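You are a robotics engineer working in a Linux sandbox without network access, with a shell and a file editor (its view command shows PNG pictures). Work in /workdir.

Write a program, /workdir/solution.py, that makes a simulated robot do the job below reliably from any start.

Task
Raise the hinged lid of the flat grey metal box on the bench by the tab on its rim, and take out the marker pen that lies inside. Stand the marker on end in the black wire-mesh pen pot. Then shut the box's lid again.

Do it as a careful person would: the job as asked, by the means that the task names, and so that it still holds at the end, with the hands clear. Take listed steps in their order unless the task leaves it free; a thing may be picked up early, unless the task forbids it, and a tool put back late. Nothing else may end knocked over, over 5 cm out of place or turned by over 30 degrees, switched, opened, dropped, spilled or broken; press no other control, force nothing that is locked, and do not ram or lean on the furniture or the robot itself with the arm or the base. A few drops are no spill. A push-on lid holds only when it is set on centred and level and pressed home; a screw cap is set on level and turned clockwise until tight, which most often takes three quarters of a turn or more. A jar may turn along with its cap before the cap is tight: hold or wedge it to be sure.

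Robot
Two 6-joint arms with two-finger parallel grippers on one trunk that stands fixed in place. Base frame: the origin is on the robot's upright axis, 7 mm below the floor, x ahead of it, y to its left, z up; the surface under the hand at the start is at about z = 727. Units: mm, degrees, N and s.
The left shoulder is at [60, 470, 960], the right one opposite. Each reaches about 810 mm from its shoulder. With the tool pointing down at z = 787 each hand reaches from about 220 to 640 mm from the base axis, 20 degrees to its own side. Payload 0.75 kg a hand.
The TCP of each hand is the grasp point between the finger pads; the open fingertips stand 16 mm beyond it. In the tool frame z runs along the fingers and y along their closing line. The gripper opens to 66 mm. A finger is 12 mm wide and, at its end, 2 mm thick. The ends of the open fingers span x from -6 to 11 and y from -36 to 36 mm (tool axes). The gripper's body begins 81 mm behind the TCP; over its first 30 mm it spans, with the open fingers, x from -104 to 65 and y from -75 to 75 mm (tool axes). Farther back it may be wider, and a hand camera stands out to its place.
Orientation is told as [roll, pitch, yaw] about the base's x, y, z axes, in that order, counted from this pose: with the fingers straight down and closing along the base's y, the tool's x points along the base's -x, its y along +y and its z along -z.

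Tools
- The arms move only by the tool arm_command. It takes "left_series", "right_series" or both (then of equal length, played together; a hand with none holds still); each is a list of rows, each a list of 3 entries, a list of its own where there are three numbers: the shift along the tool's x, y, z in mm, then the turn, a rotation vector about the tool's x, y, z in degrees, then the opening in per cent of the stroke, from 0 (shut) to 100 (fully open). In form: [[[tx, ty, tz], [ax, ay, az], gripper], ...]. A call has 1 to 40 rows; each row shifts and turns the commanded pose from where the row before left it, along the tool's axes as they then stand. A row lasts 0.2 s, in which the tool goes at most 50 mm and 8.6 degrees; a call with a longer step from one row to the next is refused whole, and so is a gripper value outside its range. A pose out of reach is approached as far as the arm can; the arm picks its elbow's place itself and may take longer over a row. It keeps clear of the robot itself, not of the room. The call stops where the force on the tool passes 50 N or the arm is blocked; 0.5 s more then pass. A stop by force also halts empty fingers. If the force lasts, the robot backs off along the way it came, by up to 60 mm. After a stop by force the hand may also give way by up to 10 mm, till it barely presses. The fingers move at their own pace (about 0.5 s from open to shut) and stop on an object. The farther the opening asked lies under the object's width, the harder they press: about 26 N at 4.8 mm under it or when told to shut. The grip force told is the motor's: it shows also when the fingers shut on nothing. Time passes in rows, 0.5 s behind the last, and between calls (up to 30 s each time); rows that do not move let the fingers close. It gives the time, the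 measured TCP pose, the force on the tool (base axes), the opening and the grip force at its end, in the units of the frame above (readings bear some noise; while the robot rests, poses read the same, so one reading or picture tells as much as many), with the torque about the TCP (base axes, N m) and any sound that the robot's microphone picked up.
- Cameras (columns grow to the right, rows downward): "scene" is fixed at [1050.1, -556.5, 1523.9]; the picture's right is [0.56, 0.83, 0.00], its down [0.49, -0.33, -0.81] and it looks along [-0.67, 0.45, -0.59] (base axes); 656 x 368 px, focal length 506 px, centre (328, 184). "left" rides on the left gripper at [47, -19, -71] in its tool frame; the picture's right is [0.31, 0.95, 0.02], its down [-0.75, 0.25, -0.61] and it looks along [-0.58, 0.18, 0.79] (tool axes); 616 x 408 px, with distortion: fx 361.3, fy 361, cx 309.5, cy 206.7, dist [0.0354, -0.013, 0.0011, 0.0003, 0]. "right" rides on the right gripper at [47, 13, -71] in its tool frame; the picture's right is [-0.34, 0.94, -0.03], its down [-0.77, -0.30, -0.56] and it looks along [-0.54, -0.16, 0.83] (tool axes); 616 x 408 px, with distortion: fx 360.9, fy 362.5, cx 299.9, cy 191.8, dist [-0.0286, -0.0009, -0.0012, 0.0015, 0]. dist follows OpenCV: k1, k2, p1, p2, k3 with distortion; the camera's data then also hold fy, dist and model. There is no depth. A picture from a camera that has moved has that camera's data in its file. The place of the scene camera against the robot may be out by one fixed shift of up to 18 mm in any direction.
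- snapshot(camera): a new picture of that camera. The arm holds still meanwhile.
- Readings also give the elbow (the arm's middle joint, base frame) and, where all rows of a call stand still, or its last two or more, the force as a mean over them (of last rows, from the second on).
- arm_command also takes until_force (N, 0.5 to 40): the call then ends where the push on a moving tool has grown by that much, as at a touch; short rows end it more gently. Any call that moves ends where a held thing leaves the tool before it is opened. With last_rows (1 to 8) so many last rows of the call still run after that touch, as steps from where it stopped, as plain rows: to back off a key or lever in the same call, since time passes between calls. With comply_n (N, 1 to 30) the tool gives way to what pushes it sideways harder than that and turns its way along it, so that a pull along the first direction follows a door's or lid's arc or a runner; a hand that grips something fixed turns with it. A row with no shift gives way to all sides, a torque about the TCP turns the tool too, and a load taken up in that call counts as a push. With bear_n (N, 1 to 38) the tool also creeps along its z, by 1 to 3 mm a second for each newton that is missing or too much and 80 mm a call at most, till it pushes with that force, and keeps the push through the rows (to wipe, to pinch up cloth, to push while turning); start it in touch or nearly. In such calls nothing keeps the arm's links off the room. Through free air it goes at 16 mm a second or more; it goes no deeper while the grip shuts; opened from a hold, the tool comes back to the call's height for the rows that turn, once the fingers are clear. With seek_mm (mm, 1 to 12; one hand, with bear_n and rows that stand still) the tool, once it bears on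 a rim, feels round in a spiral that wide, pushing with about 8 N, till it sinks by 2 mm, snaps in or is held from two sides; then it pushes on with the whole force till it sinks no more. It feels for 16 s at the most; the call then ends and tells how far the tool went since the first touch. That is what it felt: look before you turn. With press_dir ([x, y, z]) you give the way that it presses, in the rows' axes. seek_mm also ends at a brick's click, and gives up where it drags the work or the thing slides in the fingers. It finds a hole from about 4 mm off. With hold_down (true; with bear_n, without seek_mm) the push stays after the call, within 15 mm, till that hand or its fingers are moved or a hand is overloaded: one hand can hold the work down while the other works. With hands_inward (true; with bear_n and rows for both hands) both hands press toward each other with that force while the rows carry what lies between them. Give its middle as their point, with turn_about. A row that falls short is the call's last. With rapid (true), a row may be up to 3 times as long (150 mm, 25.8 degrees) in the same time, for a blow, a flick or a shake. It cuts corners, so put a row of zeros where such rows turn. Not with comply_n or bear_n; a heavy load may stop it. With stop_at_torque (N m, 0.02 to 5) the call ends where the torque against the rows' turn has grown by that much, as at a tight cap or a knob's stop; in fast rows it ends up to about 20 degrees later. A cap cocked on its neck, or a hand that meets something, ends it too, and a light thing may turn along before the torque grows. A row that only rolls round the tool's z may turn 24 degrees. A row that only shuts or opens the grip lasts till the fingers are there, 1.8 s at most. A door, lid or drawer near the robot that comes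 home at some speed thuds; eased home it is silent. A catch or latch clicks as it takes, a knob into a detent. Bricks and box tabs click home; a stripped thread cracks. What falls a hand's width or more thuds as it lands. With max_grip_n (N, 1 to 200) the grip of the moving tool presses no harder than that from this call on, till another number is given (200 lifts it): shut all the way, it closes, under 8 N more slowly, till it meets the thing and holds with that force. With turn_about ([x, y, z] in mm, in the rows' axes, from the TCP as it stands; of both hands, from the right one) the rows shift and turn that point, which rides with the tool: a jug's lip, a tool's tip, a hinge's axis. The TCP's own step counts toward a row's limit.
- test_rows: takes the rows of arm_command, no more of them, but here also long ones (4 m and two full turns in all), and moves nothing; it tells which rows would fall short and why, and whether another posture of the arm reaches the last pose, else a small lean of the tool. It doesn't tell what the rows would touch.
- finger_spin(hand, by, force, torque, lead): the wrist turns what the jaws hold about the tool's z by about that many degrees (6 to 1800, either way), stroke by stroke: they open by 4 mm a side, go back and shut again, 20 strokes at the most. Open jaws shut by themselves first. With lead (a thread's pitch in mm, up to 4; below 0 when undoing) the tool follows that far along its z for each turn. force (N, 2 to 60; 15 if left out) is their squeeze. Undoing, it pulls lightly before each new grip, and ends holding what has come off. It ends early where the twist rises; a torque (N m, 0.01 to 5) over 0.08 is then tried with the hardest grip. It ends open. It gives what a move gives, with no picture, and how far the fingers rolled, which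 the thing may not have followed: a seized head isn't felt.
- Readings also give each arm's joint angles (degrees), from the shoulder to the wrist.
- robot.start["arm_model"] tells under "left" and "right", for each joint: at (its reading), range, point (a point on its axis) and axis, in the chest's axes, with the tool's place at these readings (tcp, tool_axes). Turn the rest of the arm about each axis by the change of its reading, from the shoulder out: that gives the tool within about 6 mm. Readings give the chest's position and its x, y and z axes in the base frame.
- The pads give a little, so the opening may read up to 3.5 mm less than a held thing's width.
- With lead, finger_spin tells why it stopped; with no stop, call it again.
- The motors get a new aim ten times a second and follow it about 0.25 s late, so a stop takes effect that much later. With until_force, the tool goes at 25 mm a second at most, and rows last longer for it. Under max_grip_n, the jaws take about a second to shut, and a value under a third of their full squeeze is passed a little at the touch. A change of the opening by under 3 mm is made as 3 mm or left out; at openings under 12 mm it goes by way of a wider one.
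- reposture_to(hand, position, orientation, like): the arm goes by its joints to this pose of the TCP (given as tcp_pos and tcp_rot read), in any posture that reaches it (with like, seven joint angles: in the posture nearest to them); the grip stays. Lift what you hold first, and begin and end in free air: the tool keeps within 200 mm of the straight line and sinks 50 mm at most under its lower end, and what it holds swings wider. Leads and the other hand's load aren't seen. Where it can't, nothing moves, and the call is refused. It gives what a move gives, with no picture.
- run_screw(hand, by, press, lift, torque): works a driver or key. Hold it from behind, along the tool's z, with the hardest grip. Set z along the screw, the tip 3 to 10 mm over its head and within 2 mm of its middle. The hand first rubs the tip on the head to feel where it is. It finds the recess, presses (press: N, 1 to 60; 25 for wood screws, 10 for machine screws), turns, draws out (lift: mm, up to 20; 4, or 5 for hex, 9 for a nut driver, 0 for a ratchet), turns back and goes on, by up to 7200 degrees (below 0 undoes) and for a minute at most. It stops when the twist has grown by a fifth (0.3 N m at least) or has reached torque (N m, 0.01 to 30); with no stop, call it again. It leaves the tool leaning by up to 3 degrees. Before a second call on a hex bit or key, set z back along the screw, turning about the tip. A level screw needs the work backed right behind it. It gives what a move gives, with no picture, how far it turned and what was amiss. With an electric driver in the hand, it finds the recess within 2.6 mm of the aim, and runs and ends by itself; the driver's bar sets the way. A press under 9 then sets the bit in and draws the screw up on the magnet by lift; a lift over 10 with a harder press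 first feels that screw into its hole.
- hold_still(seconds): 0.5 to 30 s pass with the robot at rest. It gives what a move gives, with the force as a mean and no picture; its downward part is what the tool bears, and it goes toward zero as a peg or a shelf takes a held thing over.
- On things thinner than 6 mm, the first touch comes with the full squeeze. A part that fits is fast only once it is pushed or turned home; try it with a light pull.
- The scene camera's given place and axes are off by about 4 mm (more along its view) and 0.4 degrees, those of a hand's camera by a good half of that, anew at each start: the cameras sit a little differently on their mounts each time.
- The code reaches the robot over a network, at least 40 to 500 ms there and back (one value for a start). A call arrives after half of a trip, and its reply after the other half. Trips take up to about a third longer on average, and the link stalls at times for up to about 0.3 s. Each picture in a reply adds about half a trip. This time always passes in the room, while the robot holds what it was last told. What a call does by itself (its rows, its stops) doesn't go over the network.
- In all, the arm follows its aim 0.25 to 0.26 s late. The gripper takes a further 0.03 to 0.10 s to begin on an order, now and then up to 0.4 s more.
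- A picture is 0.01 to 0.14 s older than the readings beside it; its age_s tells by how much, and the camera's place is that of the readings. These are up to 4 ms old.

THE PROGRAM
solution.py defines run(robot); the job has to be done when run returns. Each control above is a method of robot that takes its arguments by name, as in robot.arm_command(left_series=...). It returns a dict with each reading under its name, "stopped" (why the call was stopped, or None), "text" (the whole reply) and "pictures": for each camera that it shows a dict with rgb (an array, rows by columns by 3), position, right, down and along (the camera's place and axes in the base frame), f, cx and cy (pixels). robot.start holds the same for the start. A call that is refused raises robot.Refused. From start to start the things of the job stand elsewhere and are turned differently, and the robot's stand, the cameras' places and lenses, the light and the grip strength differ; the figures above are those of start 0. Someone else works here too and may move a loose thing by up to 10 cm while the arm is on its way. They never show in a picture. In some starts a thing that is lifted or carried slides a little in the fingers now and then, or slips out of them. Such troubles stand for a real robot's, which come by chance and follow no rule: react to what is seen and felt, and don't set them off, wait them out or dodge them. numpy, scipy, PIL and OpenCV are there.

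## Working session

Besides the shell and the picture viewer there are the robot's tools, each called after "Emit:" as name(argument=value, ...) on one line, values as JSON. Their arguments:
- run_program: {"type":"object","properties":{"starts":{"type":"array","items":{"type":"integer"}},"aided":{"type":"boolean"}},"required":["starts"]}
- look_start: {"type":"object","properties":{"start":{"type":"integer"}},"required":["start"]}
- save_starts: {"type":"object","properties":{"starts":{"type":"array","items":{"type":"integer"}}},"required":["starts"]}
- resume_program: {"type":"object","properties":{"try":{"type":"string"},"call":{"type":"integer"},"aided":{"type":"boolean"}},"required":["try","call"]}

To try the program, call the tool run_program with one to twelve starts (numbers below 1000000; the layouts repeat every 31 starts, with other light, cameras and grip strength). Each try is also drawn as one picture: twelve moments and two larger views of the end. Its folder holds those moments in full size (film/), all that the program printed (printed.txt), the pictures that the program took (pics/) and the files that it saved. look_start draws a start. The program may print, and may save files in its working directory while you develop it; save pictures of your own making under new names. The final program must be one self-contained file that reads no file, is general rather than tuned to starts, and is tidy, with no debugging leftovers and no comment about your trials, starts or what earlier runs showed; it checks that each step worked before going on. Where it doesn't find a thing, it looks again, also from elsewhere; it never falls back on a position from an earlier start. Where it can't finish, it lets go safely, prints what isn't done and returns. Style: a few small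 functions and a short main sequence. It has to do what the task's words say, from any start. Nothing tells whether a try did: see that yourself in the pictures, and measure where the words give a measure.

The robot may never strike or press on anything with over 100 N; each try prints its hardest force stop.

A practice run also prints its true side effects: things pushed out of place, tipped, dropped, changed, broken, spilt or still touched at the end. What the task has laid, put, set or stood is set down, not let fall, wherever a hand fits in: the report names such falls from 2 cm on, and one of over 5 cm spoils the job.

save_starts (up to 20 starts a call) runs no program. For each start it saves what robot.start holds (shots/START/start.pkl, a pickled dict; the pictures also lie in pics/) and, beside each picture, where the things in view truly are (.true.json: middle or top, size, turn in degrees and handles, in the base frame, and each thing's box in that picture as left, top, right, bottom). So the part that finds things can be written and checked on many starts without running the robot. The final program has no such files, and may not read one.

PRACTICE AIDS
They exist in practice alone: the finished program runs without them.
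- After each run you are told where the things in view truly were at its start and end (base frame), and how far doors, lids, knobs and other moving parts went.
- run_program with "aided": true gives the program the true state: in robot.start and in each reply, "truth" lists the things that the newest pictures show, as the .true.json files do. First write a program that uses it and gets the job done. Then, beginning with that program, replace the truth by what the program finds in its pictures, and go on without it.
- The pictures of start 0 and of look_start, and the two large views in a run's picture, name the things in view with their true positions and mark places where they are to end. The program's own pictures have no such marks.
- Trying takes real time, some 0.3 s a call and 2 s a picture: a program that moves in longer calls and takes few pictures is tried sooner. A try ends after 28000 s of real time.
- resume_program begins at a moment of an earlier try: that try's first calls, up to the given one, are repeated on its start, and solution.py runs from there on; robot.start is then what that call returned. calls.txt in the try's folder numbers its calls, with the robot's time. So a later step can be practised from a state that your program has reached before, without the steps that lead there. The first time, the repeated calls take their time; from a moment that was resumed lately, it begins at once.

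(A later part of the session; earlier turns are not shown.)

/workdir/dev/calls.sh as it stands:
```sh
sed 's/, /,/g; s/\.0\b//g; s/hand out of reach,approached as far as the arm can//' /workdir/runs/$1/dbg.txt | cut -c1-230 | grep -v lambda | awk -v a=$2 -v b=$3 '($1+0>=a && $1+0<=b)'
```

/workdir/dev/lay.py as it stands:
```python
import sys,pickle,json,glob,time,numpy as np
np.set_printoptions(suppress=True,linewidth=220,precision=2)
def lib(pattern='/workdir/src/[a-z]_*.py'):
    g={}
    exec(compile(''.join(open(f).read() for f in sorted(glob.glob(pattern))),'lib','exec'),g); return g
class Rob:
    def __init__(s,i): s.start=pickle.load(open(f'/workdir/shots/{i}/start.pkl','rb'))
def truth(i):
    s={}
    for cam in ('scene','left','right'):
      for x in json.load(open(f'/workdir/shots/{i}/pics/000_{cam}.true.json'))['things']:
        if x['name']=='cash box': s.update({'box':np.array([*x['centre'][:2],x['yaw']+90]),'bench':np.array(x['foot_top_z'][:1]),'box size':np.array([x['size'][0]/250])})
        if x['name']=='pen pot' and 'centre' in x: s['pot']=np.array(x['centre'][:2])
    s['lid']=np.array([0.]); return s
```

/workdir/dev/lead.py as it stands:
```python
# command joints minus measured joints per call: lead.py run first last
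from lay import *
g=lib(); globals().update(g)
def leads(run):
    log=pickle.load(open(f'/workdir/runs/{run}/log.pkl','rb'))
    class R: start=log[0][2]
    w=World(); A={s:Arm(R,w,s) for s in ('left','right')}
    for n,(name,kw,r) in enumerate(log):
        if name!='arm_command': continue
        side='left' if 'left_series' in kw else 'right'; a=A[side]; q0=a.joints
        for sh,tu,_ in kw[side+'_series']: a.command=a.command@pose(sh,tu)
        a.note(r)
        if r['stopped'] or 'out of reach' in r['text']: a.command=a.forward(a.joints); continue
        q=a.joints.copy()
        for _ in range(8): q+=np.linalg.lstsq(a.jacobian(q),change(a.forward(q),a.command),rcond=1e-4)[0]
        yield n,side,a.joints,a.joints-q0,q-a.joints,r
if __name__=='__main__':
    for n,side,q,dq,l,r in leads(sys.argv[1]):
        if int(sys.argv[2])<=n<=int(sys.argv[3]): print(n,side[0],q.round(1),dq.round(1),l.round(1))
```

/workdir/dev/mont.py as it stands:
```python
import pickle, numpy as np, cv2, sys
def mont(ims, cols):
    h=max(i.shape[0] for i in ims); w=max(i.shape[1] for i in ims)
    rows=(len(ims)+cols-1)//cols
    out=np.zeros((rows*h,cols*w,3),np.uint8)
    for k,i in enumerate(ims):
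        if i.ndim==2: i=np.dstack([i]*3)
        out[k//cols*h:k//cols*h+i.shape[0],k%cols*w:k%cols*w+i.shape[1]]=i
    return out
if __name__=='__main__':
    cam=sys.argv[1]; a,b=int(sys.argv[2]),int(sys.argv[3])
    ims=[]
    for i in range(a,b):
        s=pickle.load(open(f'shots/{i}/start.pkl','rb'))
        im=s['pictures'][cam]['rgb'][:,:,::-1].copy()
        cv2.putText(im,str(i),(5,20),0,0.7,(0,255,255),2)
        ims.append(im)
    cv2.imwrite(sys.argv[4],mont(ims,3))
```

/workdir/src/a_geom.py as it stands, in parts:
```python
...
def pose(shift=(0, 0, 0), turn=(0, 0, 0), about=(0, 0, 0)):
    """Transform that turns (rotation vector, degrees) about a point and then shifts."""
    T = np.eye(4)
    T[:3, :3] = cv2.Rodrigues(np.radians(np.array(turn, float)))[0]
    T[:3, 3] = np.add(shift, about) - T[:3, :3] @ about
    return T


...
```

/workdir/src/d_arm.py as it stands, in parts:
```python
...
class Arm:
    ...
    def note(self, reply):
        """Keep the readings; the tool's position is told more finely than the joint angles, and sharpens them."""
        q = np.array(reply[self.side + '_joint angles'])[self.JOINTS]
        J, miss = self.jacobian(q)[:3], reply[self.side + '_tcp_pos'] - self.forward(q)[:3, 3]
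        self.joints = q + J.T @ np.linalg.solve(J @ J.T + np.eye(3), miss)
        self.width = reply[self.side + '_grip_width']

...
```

```bash
cd /workdir && cp solution.py dev/sol018.py; sh dev/brief.sh '018*' | cut -c1-700
```

```text
== 018_start10
B(-0,475,31) P[252,-333,776] b99 p79 b85 b83 b78 <25 left left: row 4 (row 4: the arm would meet the robot's body; short by 5.0 > 
   a pose was out of reach
  b82 b83 b71 <52 left left: row 4 (row 4: the arm would meet the robot's body; short by 7.0 > 
   a pose was out of reach
  b82 b84 b71 <79 left left: row 4 (row 4: the arm would meet the robot's body; short by 5.0 > 
   a pose was out of reach
  b82 b84 b72 <106 left left: row 4 (row 4: the arm would meet the robot's body; short by 7.0 > 
   a pose was out of reach
  
   open the box
 
== 018_start11
B(-0,503,-23) P[386,-222,766] b68 p76 b70 b87 b79 b61 B(67.5,506,-25) M[417,-14,730],-96,0 b63 c-1.3 r-3-8 B(105,506,-25) b72 p66 b76 #13L90 p76 b90 #16L56 
   it found no way there; nothing moved
  M[422,-13,736],-98,3 M[422,-13,730],-98,0 p66 b79 #19L91 p75 b91 #22L56 
   it found no way there; nothing moved
  M[424,-11,731],-97,1 M[424,-11,730],-97,0 p66 b79 #25L91 p76 b91 #28L53 
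   it found no way there; nothing moved
  M[429,-11,731],-98,0 M[429,-11,730],-98,0 p65 b77 #31L91 p76 b89 #34L54 
   it found no way there; nothing moved
  M[434,-12,732],-99,4 
   stand the marker in the pot
 
== 018_start12
B(-0,504,-10) P[318,-370,777] b78 p52 b75 b79 b64 b75 B(70.5,504,-10) M[413,-25,741],-81,0 b73 c+7.8 r-2-7 B(105,504,-10) b77 p57 b67 #13L85 p45 b95 #16L54 
   it found no way there; nothing moved
  M[414,-23,745],-80,13 M[414,-23,741],-80,18 p58 b76 #19L83 p46 b90 #22L54 
   it found no way there; nothing moved
  M[432,-85,741],-78,10 M[433,-85,741],-78,18 p60 b79 #25L79 p53 b70 #28L09 
   the marker or the pot has moved
  p58 b76 #31L60 p39! b72 #34L08 
   the marker or the pot has moved
  
   stand the marker in the pot
 
== 018_start7
B(-0,510,17) P[333,-219,776] b87 p75 b71 b81 b74 b55 B(69,513,15) M[427,16,740],-91,0 b68 c-0.9 r-10-7 B(105,513,15) b76 p68 b65 #13L86 p55 b82 #16L53 
   it found no way there; nothing moved
  B(105,511,15) M[434,19,740],-90,9 M[436,19,740],-90,18 p70 b68 #19L86 p64 b84 #22L52 
   it found no way there; nothing moved
  M[443,18,741],-90,39 M[443,19,740],-90,36 p70 b69 #25L85 p66 b68 #28L51 B(105,515,17) M[327,-248,900],52,88 p66 #30H75 M[346,-241,798],29,89 M[327,-210,795],118,89 P[331,-220,776] p61 #32S76 b70 b62 b73 B(13.5,516,17) b73 c+0.7 <235 left thud> r-2-9 B(-0,516,17) b68
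== 018_start8
B(-0,512,34) b86 p83 P[326,-153,765] b80 b89 b80 b61 B(67.1,512,33) M[430,58,729],-107,0 b56 c-0.0 r-5-7 B(105,513,33) M[431,58,729],-107,0 b68 p67 b69 #13L84 p71 b93 #16L52 <77 right row 8 (right hand): the held thing left the tool; the commanded pose i> 
   the marker is not in the fingers
  M[431,48,729],-111,18 p66 b71 #19L84 p69 b90 #22L47 <109 right row 5 (right hand): the held thing left the tool; the commanded pose i> 
   the marker is not in the fingers
  M[418,48,728],-108,54 p68 b70 #25L84 p83 b71 #28L21 
   the marker or the pot has moved
  p70 b71 #31L84 p82 b74 #34L20 
   the marker or the pot has moved
  
   stand the marker in the pot
 
== 018_start9
B(-0,526,108) b90 p56 P[264,-112,771] b79 b76 b70 b66 B(67.6,528,107) M[442,93,735],-81,0 b76 c+2.3 r-2-6 B(105,528,107) b74 p62 b70 #13L77 p42! b52 #16L60 M[262,-125,891],100,89 p63 #18H82 M[271,-122,794],87,89 M[272,-124,794],-3,90 p57 #20S64 b69 b74 b75 B(14.9,528,107) b59 c+5.2 <140 left thud> r2-6 B(-0,529,107) b76
```

```bash
cd /workdir && grep -h -E "SWING" runs/018_start{7,8,9,12}/dbg.txt; cd dev; python3 - <<'EOF'
t=open('lead.py').read()
t=t.replace("""        if name!='arm_command': continue
""","""        if name=='reposture_to':
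            a=A[kw['hand']]; a.note(r); a.command=pose(kw['position']); a.command[:3,:3]=Rotation.from_euler('xyz',kw['orientation'],degrees=True).as_matrix()*[-1,1,-1]
        if name!='arm_command': continue
""")
open('lead.py','w').write(t)
EOF
python3 lead.py 018_start7 24 42; sh calls.sh 018_start10 23 26;  sh calls.sh 018_start8 72 77
```

```text
SWING 5 6 7 5 6 6 7 -1 4 2 -8 -7 -7 -7 -10
SWING 2 2 3 -1 0 1 2 -2 -2 -2 1 3 3 6 9
SWING 6 7 5 5 5 6 1 0 0 -2 -3 -3 -4 -5 -5
SWING 4 5 5 5 6 6 1 2 2 2 -0 -1 -1 -1 -2
SWING 2 2 3 3 3 4 3 3 2 2 2 2 6 6 4
SWING 7 6 6 5 4 3 1 -1 -1 -2 1 -0 -0 -1 -2
25 l [ 60.1  43.1 126.   -4.8 -60.3  80.1] [-3.  13.4 -5.1 -6.7 -6.6  2.9] [-0.2 -0.4 -0.8 -0.4  0.2  0.2]
26 l [ 59.8  42.3 125.8  -5.1 -59.7  80.1] [-0.3 -0.9 -0.1 -0.3  0.6  0. ] [-0.1 -2.2 -0.9 -0.2  0.5 -0. ]
28 l [ 60.1  44.1 124.1  -0.6 -61.3  78. ] [ 0.3  1.8 -1.7  4.5 -1.6 -2.1] [ 0.1  0.  -0.8  0.1 -0.6 -0.3]
29 l [ 60.1  43.5 124.   -1.1 -61.6  77.9] [ 0.  -0.6 -0.1 -0.5 -0.3 -0.1] [ 0.  -2.2 -0.7  0.1 -0.5 -0.2]
30 l [ 63.   39.1 125.5   8.5 -57.8  81.1] [ 2.9 -4.4  1.5  9.6  3.8  3.2] [ 0.2 -2.5  0.2  0.2 -0.1  0.1]
31 l [ 63.3  35.9 126.4  10.5 -58.   84.5] [ 0.3 -3.3  0.9  2.  -0.2  3.4] [ 0.  -2.5  0.1 -0.1 -0.4  0. ]
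32 l [ 63.1  32.3 126.3  12.4 -55.2  86.8] [-0.2 -3.6 -0.2  1.9  2.8  2.3] [-0.6 -2.3 -0.7 -0.6 -0.3  0.4]
33 l [ 61.8  29.  125.9  12.6 -51.5  89.2] [-1.3 -3.3 -0.3  0.2  3.7  2.4] [-0.3 -2.1 -0.9  0.4 -0.4  0. ]
34 l [ 60.8  26.1 124.4  13.8 -47.2  90.3] [-1.  -2.9 -1.5  1.2  4.3  1.1] [-0.6 -2.1 -0.7  0.1 -0.   0.3]
35 l [ 59.2  23.6 122.5  14.3 -42.   91.5] [-1.5 -2.4 -1.9  0.5  5.2  1.2] [-0.7 -2.1 -0.6  0.1 -0.   0.2]
36 l [ 57.2  21.8 119.6  14.3 -36.5  92.4] [-2.1 -1.8 -2.9  0.   5.5  0.9] [-0.5 -2.  -0.3  0.4 -0.1  0.1]
37 l [ 54.3  20.  115.8  15.3 -25.2  95.6] [-2.9 -1.9 -3.8  1.  11.3  3.2] [-0.  -2.3 -0.9  0.9  0.  -0.6]
38 l [ 51.9  18.5 110.2  17.3 -13.5  97. ] [-2.4 -1.5 -5.6  2.  11.7  1.4] [-0.1 -2.  -1.   0.4  0.1  0.1]
39 l [ 49.2  19.6 103.1  19.8  -2.2  97.8] [-2.7  1.1 -7.1  2.5 11.3  0.8] [-0.3  0.4 -0.8 -0.8  0.6  1. ]
41 l [46.2 22.2 95.5 22.  10.3 99.4] [-3.   2.6 -7.6  2.2 12.5  1.6] [-0.1 -0.  -1.2 -0.4  0.1  0.3]
42 l [43.  26.  86.1 24.8 21.2 99.6] [-3.2  3.8 -9.4  2.8 10.9  0.2] [-0.1 -0.3 -1.2 -0.5  0.6  0.5]
23 39.2 left 9 p [244.2,35.3,851.5] q [70,24,133,11,-42,70] F [3,-4,6] w 46.1 0
24 FIT 7 box 0.78 ok [730.3] [385.8,22.7,4.4] [1.035] [-0.1]
25 41.7 left 6 p [244.5,34.6,795.8] q [66,32,130,-3,-42,83] F [-5,6,9] w 46.1 0.2 NOTE ["left : row 4 (row 4: the arm would meet the robot's body; short by 5 mm and 1 degrees)"] None
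26 42.9 left 3 p [244.6,34.5,795.7] q [66,32,130,-3,-42,83] F [-5,8,8] w 46.1 0.1
72 FIT 14 pot 0.71 ok (0.71/48 0.71/49) [325.7,-159.3]
73 FIT 15 box 0.93 ok [718.7] [430.8,57.5,-17.4] [0.999] [105]
73 MARK 16 lying 0.52 [431.7,52.5,731.7] [-0.31,-0.95,-0]
74 119.9 right 8 p [417.6,9,752.7] q [50,53,67,14,42,152] F [1,3,5] w 38.1 0
75 121.5 right 5 p [419.6,10,741.8] q [50,55,66,14,42,151] F [-11,-14,5] w 38.1 0
76 122.8 right 3 p [420.4,11.5,742.4] q [50,55,66,15,41,151] F [-1,0,3] w 19.8 26.2
77 125.4 right 9 p [418.4,8.6,851.9] q [50,44,66,12,53,155] F [-2,-2,0] w 0 19.9 NOTE ['stopped in row 8 (right hand): the held thing left the tool; the commanded pose is now the measured one'] stopped in row 8 (right hand): the h
```

```bash
cd /workdir && cat > dev/sel.py <<'EOF'
import sys,cv2
sys.path.insert(0,'/workdir/dev')
from mont import mont
L=[x.split(':') for x in sys.argv[2:]]
cv2.imwrite('/workdir/view/a.png',mont([cv2.imread(f'/workdir/runs/{sys.argv[1]}_start{s}/fit{int(n):03d}.jpg') for s,n in L],min(3,len(L))))
EOF
python3 dev/sel.py 018 12:9 9:24 8:28 12:28 8:16 12:8
```

```text
(no output)
```

View /workdir/view/a.png

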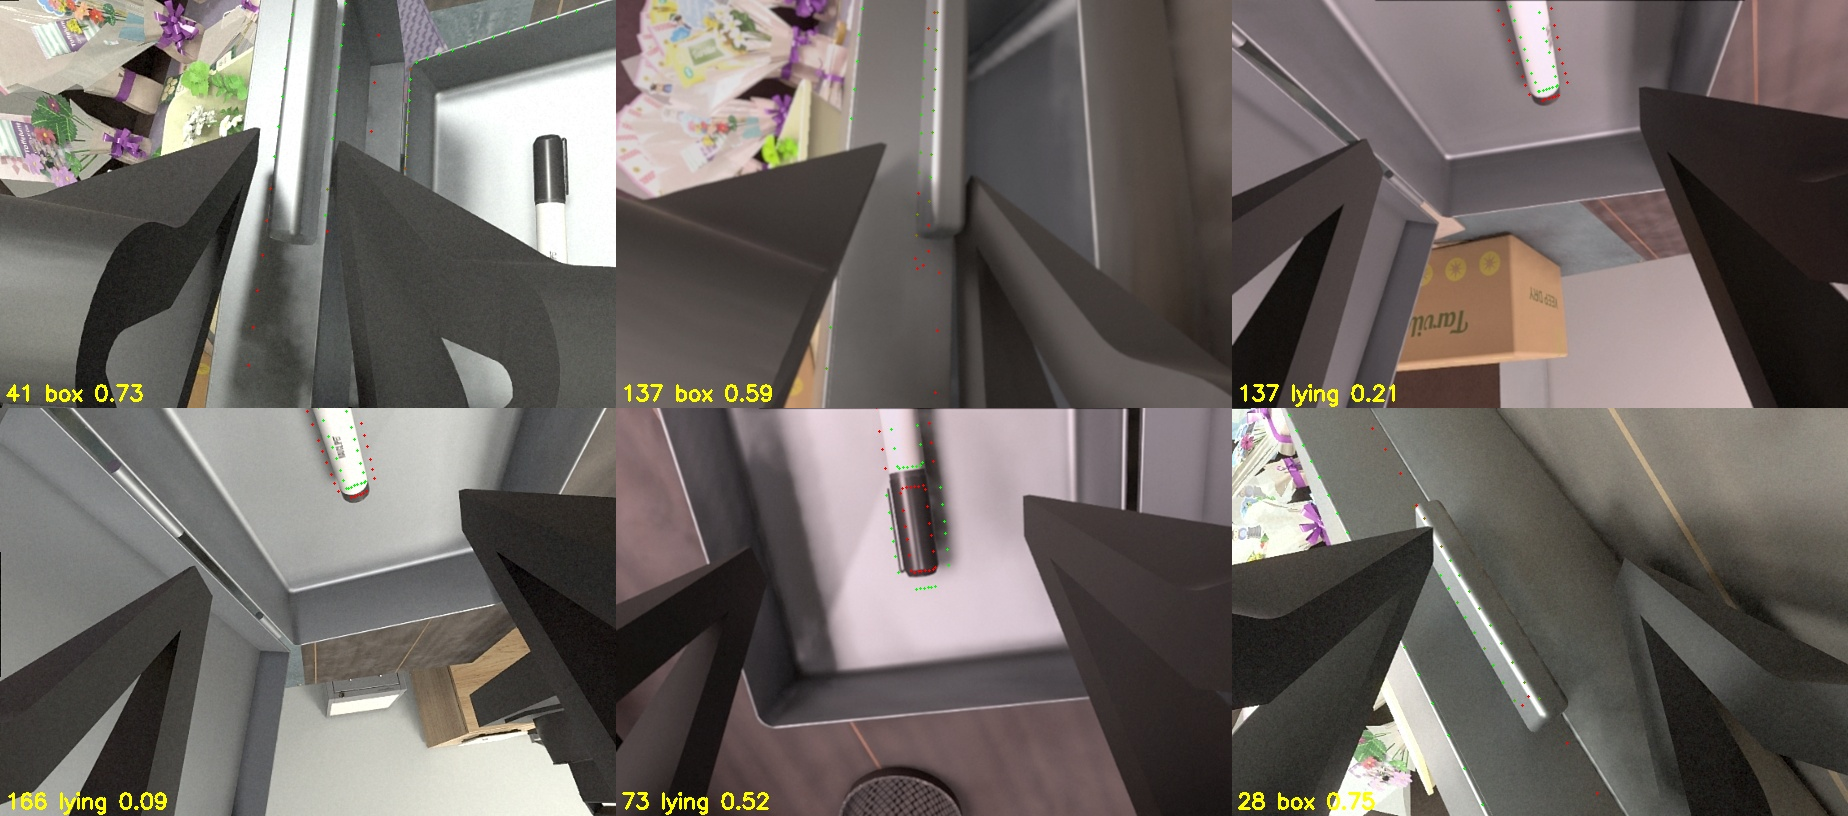

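```bash
cd /workdir && wc -l src/*.py dev/wrap.py && cat src/a_geom.py src/b_shapes.py
```

```text
  105 src/a_geom.py
   62 src/b_shapes.py
  171 src/c_vision.py
  211 src/d_arm.py
  103 src/e_find.py
  128 src/f_lid.py
  176 src/g_marker.py
   51 src/h_main.py
   78 dev/wrap.py
 1085 total
"""Take the marker out of the lidded box, stand it in the pen pot and shut the box."""
from collections import namedtuple
from contextlib import suppress
from copy import copy, deepcopy
from functools import reduce
from itertools import product

import cv2
import numpy as np
from numpy.linalg import inv, norm
from scipy.linalg import block_diag
from scipy.optimize import least_squares
from scipy.spatial.transform import Rotation

# Nominal sizes in mm. The box's axes: x toward the hinge, y along it, z up from the bench.
BODY = (-84, -125, 0), (84, 125, 53)
HOLLOW = (-82, -123, 0), (82, 123, 999)
LID = (-84, -125, 53.3), (84, 125, 79)
TAB = (-97.6, -34.5, 53.4), (-84, 34.5, 59.7)
HINGE = (86, 0, 53.3)
LID_OPEN = 105
POT_RADIUS, POT_HEIGHT = 40, 98
FLOOR = 4
MARKER_RADIUS, MARKER_LENGTH = 9, 135
TRUNK = (-200, -620, 772), (175, 620, 835)
PADS = np.array([2., 0., 12.])
UP = np.array([0., 0., 1.])

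Fit = namedtuple('Fit', 'score evidence mean cov')
Marker = namedtuple('Marker', 'score middle axis')
Plan = namedtuple('Plan', 'cost angles')
Hold = namedtuple('Hold', 'angles opening')


class Failed(Exception):
    """A step could not be done."""


# ---------------------------------------------------------------- geometry

def pose(shift=(0, 0, 0), turn=(0, 0, 0), about=(0, 0, 0)):
    """Transform that turns (rotation vector, degrees) about a point and then shifts."""
    T = np.eye(4)
    T[:3, :3] = cv2.Rodrigues(np.radians(np.array(turn, float)))[0]
    T[:3, 3] = np.add(shift, about) - T[:3, :3] @ about
    return T


def frame(origin, z, y):
    """Pose with the given z axis, and its y axis as near to y as can be."""
    T, x = pose(origin), unit(np.cross(y, z))
    T[:3, :3] = np.c_[x, np.cross(unit(z), x), unit(z)]
    return T


def turn_of(T):
    return np.degrees(cv2.Rodrigues(T[:3, :3])[0].ravel())


def change(A, B):
    """Shift and turn (base axes) that lead from one pose to another."""
    return np.r_[B[:3, 3] - A[:3, 3], turn_of(B[:3, :3] @ A[:3, :3].T)]


def apply(T, points):
    return np.asarray(points, float) @ T[:3, :3].T + T[:3, 3]


def unit(v):
    return np.asarray(v, float) / norm(v, axis=-1, keepdims=True)


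def outline(corners, spacing):
    """Edge samples along a polyline; each is a point and a second one just beyond it."""
    samples, corners = [], np.array(corners, float)
    for a, b in zip(corners, corners[1:]):
        n = max(1, round(norm(b - a) / spacing))
        samples += [a + np.outer([t, t + 0.01], b - a) / n for t in np.arange(n) + 0.5]
    return np.array(samples)


def rim(block, level, spacing):
    """Edge samples round the bottom (level 0) or top (level 1) of a block."""
    (x0, y0, _), (x1, y1, _) = block
    z = block[level][2]
    return outline([(x0, y0, z), (x1, y0, z), (x1, y1, z), (x0, y1, z), (x0, y0, z)], spacing)


def ring(radius, height):
    return outline([(radius * np.cos(a), radius * np.sin(a), height) for a in np.linspace(0, 2 * np.pi, 40)], 9)


def distance(points, block):
    """Signed distance of points from a block."""
    d = np.maximum(block[0] - points, points - block[1])
    return norm(np.maximum(d, 0), axis=-1) + np.minimum(d.max(-1), 0)


def hidden(points, eye, block):
    """Which points a block hides from the eye, or shows only at a grazing angle."""
    way = unit(eye - points) + 1e-9
    a, b = (np.subtract(block[0], 1) - points) / way, (np.add(block[1], 1) - points) / way
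    return np.maximum(np.minimum(a, b).max(-1), 8) < np.maximum(a, b).min(-1)


# ---------------------------------------------------------------- shapes of the things

def box_pose(s):
    x, y, yaw = s['box']
    return pose((x, y, s['bench'][0]), (0, 0, yaw)) @ np.diag([*s['box size']] * 3 + [1])


def lid_pose(s, angle=None):
    return box_pose(s) @ pose(turn=(0, s['lid'][0] if angle is None else angle, 0), about=HINGE)


def box_blocks(s):
    return [(box_pose(s), BODY), (lid_pose(s), LID), (lid_pose(s), TAB)]


def free_room(s):
    """A function that tells how far points are from the bench, the trunk, the box and the pot's wall."""
    body, lid, bench = inv(box_pose(s)), inv(lid_pose(s)), s['bench'][0]

    def room(points):
        height = points[:, 2] - bench
        wall = np.hypot(norm(points[:, :2] - s['pot'], axis=1) - POT_RADIUS + 1, np.maximum(height - POT_HEIGHT, 0))
        tray = np.maximum(distance(apply(body, points), BODY), -distance(apply(body, points), HOLLOW))
        return np.min([height, wall - 2, tray, distance(apply(lid, points), LID), distance(points, TRUNK)], axis=0)

    return room


LID_EDGES = np.concatenate([rim(LID, 1, 9), rim(LID, 0, 14), rim(TAB, 1, 6)])
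BODY_EDGES = rim(BODY, 1, 9)
POT_EDGES = np.concatenate([ring(POT_RADIUS, POT_HEIGHT - 2), ring(POT_RADIUS - 4, POT_HEIGHT - 2),
                            ring(POT_RADIUS - 1, 2)])


def is_open(s):
    return s['lid'][0] > LID_OPEN / 2


def box_edges(s):
    return np.concatenate([apply(lid_pose(s), LID_EDGES)] + [apply(box_pose(s), BODY_EDGES)] * int(is_open(s)))


def pot_edges(s):
    return POT_EDGES + np.r_[s['pot'], s['bench']]


def finger(sign, width, length, margin=0):
    """Corners of a finger in tool axes: four at its tip, and four so far behind it."""
    return np.array([[(x, sign * (width / 2 + y), 16 - back)
                      for x in (-3 - 0.35 * back - margin, 7 + 0.19 * back + margin)
                      for y in (0.11 * back - margin, 1.7 + 0.48 * back + margin)]
                     for back in (-margin, length)])


def finger_edges(width):
    edges = []
    for sign in (-1, 1):
        tip, root = finger(sign, width, 36)
        edges += [outline([root[0], tip[0], tip[2], root[2]], 3), outline([tip[3], root[3]], 3)]
    return np.concatenate(edges)
```

```bash
cd /workdir && cat src/c_vision.py
```

```text
# ---------------------------------------------------------------- seeing

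class View:
    """A picture with its lens, its edges by direction, and its camera's pose for a given state."""
    DIRECTIONS = 12

    def __init__(self, picture, camera):
        self.camera, self.rgb = camera, picture['rgb']
        self.focal = np.array([picture['f'], picture.get('fy', picture['f'])])
        self.centre = np.array([picture['cx'], picture['cy']])
        self.lens = picture.get('dist', np.zeros(5))
        self.free = np.pad(np.ones(np.subtract(self.rgb.shape[:2], 6), np.uint8), 3)
        self.tone = cv2.GaussianBlur(np.log(self.rgb.astype(np.float32) + 25), (0, 0), 0.9)
        gx, gy = cv2.Sobel(self.tone, -1, 1, 0) / 8, cv2.Sobel(self.tone, -1, 0, 1) / 8
        self.slopes = np.dstack([(gx * gx).mean(2), (gx * gy).mean(2), (gy * gy).mean(2)])
        self.trace_edges(1, 0.004)

    def trace_edges(self, clutter, grain):
        """Rate each pixel as an edge of each direction, against the slopes around it and the picture's grain."""
        xx, xy, yy = cv2.split(cv2.GaussianBlur(self.slopes, (0, 0), 0.8))
        level = clutter * cv2.GaussianBlur(np.sqrt(xx + yy), (0, 0), 5) + grain
        self.edges = [(((yy - xx) * np.cos(a) - 2 * xy * np.sin(a) - 0.6 * (xx + yy)) / (1.6 * level ** 2))
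                      .clip(0, 1).astype(np.float32)
                      for a in np.arange(self.DIRECTIONS) * 2 * np.pi / self.DIRECTIONS]
        self.spread = {}

    def project(self, points):
        """Pixels of points given in the camera's axes."""
        xy = points[..., :2] / np.maximum(points[..., 2:], 1)
        r2 = np.minimum((xy ** 2).sum(-1, keepdims=True), 2)
        k1, k2, p1, p2, _ = self.lens
        bent = xy * (1 + k1 * r2 + k2 * r2 ** 2 + 2 * xy.clip(-2, 2) @ [[p2], [p1]]) + r2 * [p2, p1]
        return bent * self.focal + self.centre

    def cover(self, points):
        """Leave out what a convex body (camera's axes) covers."""
        cv2.fillConvexPoly(self.free, cv2.convexHull(self.project(points).astype(np.int32)), 0)

    def index(self, pixels):
        x, y = np.moveaxis(np.rint(pixels.clip(0, np.subtract(self.free.shape[::-1], 1))).astype(int), -1, 0)
        return y, x

    def support(self, samples, reach, unseen=0.3):
        """For each edge sample, how well (0 to 1) an edge of its direction shows within reach pixels."""
        if reach not in self.spread:
            disc = cv2.getStructuringElement(cv2.MORPH_ELLIPSE, (2 * reach + 1,) * 2)
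            self.spread[reach] = np.array([cv2.GaussianBlur(cv2.dilate(e * self.free, disc), (0, 0), 0.6 * reach)
                                           for e in self.edges])
        pixels = self.project(samples)
        way = pixels[..., 1, :] - pixels[..., 0, :]
        kind = np.rint(np.arctan2(way[..., 1], way[..., 0]) * self.DIRECTIONS / np.pi).astype(int)
        y, x = self.index(pixels[..., 0, :])
        return np.where(self.free[y, x], self.spread[reach][kind % self.DIRECTIONS, y, x], unseen)

    def nearest_edges(self, samples, reach):
        """The edge pixel across each sample, and the edge's normal weighted by its trustworthiness."""
        pixels, each = self.project(samples), np.arange(len(samples))
        normal = unit(pixels[:, 1] - pixels[:, 0] + 1e-9) @ [[0, 1], [-1, 0]]
        steps = np.arange(-reach, reach + 0.1, 0.25)
        line = (pixels[:, :1].clip(-99, 9999) + steps[:, None] * normal[:, None]).astype(np.float32)
        xx, xy, yy = cv2.split(cv2.remap(self.slopes, line, None, cv2.INTER_CUBIC))
        nx, ny = normal.T[:, :, None]
        strength = np.sqrt(np.maximum(5 * (xx * nx * nx + 2 * xy * nx * ny + yy * ny * ny) - 4 * (xx + yy), 0))
        best = (strength * np.exp(-0.7 * (steps / reach) ** 2)).argmax(1)
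        usable = self.free[self.index(line)].all(1) & (np.abs(steps[best]) < reach)
        blur = 1 + 0.5 * self.focal[0] / np.maximum(samples[:, 0, 2], 30)
        return line[each, best], normal * (usable * np.minimum(strength[each, best] / 0.03, 1) / blur)[:, None]


class World:
    """Gaussian belief about the things and about the errors of the arms and cameras."""

    def __init__(self):
        self.slots, self.mean, self.cov = {}, np.zeros(0), np.zeros((0, 0))
        self.random = np.random.default_rng(0)

    def assume(self, name, mean, spread):
        """Set some values anew, independent of all that is known."""
        if name not in self.slots:
            self.slots[name] = slice(len(self.mean), len(self.mean) + len(spread))
            self.mean, self.cov = np.r_[self.mean, spread], block_diag(self.cov, np.diag(spread))
        slot = self.slots[name]
        self.mean[slot], self.cov[slot], self.cov[:, slot] = mean, 0, 0
        self.loosen(name, spread)

    def loosen(self, name, spread):
        self.cov[self.slots[name], self.slots[name]] += np.diag(np.square(spread))

    def state(self, values=None):
        return {name: (self.mean if values is None else values)[slot].copy() for name, slot in self.slots.items()}

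    def fit(self, view, shape, occluders=box_blocks, tries=4000, fewest=25):
        """Match a shape's edges to a view: the belief that would follow, and the share of edges found."""
        self.assume('wobble', 0, [0.5] * 3 + [0.1] * 3)
        root = np.linalg.cholesky(self.cov + 1e-10 * np.eye(len(self.mean)))

        def seen(z):
            s = self.state(self.mean + root @ z)
            return apply(inv(view.camera(s)), shape(s))

        def linearise(z):
            s = self.state(self.mean + root @ z)
            points, eye = shape(s)[:, 0], view.camera(s)[:3, 3]
            shown = np.ones(len(points), bool)
            for T, block in occluders(s):
                shown &= ~hidden(apply(inv(T), points), apply(inv(T), eye), block)
            samples, shown[0] = seen(z), True
            return samples[shown], np.array([seen(z + e / 100) - samples for e in np.eye(len(z))])[:, shown] * 100

        fits = []
        for z in self.search(view, *linearise(np.zeros(len(root))), tries):
            for reach in (6, 3, 2):
                samples, slope = linearise(z)
                z, samples, information = self.refine(view, samples, slope, z, reach)
            found = np.where(samples[:, 0, 2] < 120, view.support(samples, 3, np.nan), view.support(samples, 1, np.nan))
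            score = np.nansum(found) / max(np.isfinite(found).sum(), fewest) - 0.004 * z @ z
            evidence = np.nansum(found - 0.3) - z @ z / 2
            fits.append(Fit(score, evidence, self.mean + root @ z, root @ inv(information) @ root.T))
        return max(fits, key=lambda fit: fit.score)

    def search(self, view, samples, slope, tries):
        """Coarse to fine random search over the belief; gives the few best deviations from it."""
        thin = len(samples) // 120 + 1
        samples, slope = samples[::thin], slope[:, ::thin]
        moves = view.project(samples[:, 0] + slope[:, :, 0] / 100) - view.project(samples[:, 0])
        moves = moves.clip(-2, 2).reshape(len(slope), -1) * 100 / np.sqrt(len(samples))
        modes, size, _ = np.linalg.svd(moves, full_matrices=False)
        modes, size = modes[:, :8], size[:8] + 1e-6
        slope = np.tensordot(modes.T, slope, 1)

        def rate(z, reach):
            return view.support(samples + np.tensordot(z, slope, 1), reach).mean(-1) - 0.004 * (z ** 2).sum(-1)

        z = self.random.normal(size=(tries, len(size))) * np.minimum(size / 4, 1.2)
        for reach, keep in ((10, 80), (5, 40), (3, 16), (1, 6)):
            z = z[np.argsort(-rate(z, reach))[:keep]]
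            for _ in range(6):
                near = z[:, None] + self.random.normal(size=(keep, 16, len(size))) * np.minimum(reach / size, 1) / 2
                near[:, 0] = z
                z = near[np.arange(keep), rate(near, reach).argmax(1)]
        return z[np.argsort(-rate(z, 1))[:3]] @ modes.T

    @staticmethod
    def refine(view, samples, slope, z, reach):
        """Draw the samples onto the nearest edges by robust least squares."""
        edge, normal = view.nearest_edges(samples, reach)
        for _ in range(4):
            pixels = view.project(samples[:, 0])
            miss = ((pixels - edge) * normal).sum(-1)
            J = ((view.project(samples[:, 0] + slope[:, :, 0] / 100) - pixels) * normal).sum(-1) * 100
            weighted = J / (1 + (2 * miss) ** 2)
            information = weighted @ J.T + np.eye(len(z))
            step = -np.linalg.solve(information, weighted @ miss + z)
            z, samples = z + step, samples + np.tensordot(step, slope, 1)
        return z, samples, information

    def accept(self, fit, least=0.5):
        if fit.score >= least:
            self.mean, self.cov = fit.mean, fit.cov
        return fit.score >= least


def camera_pose(picture):
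    return frame(picture['position'], picture['along'], picture['down'])


def scene_view(reply):
    picture = reply['pictures']['scene']
    return View(picture, lambda s: camera_pose(picture) @ pose(*s['scene camera'].reshape(2, 3)))
```

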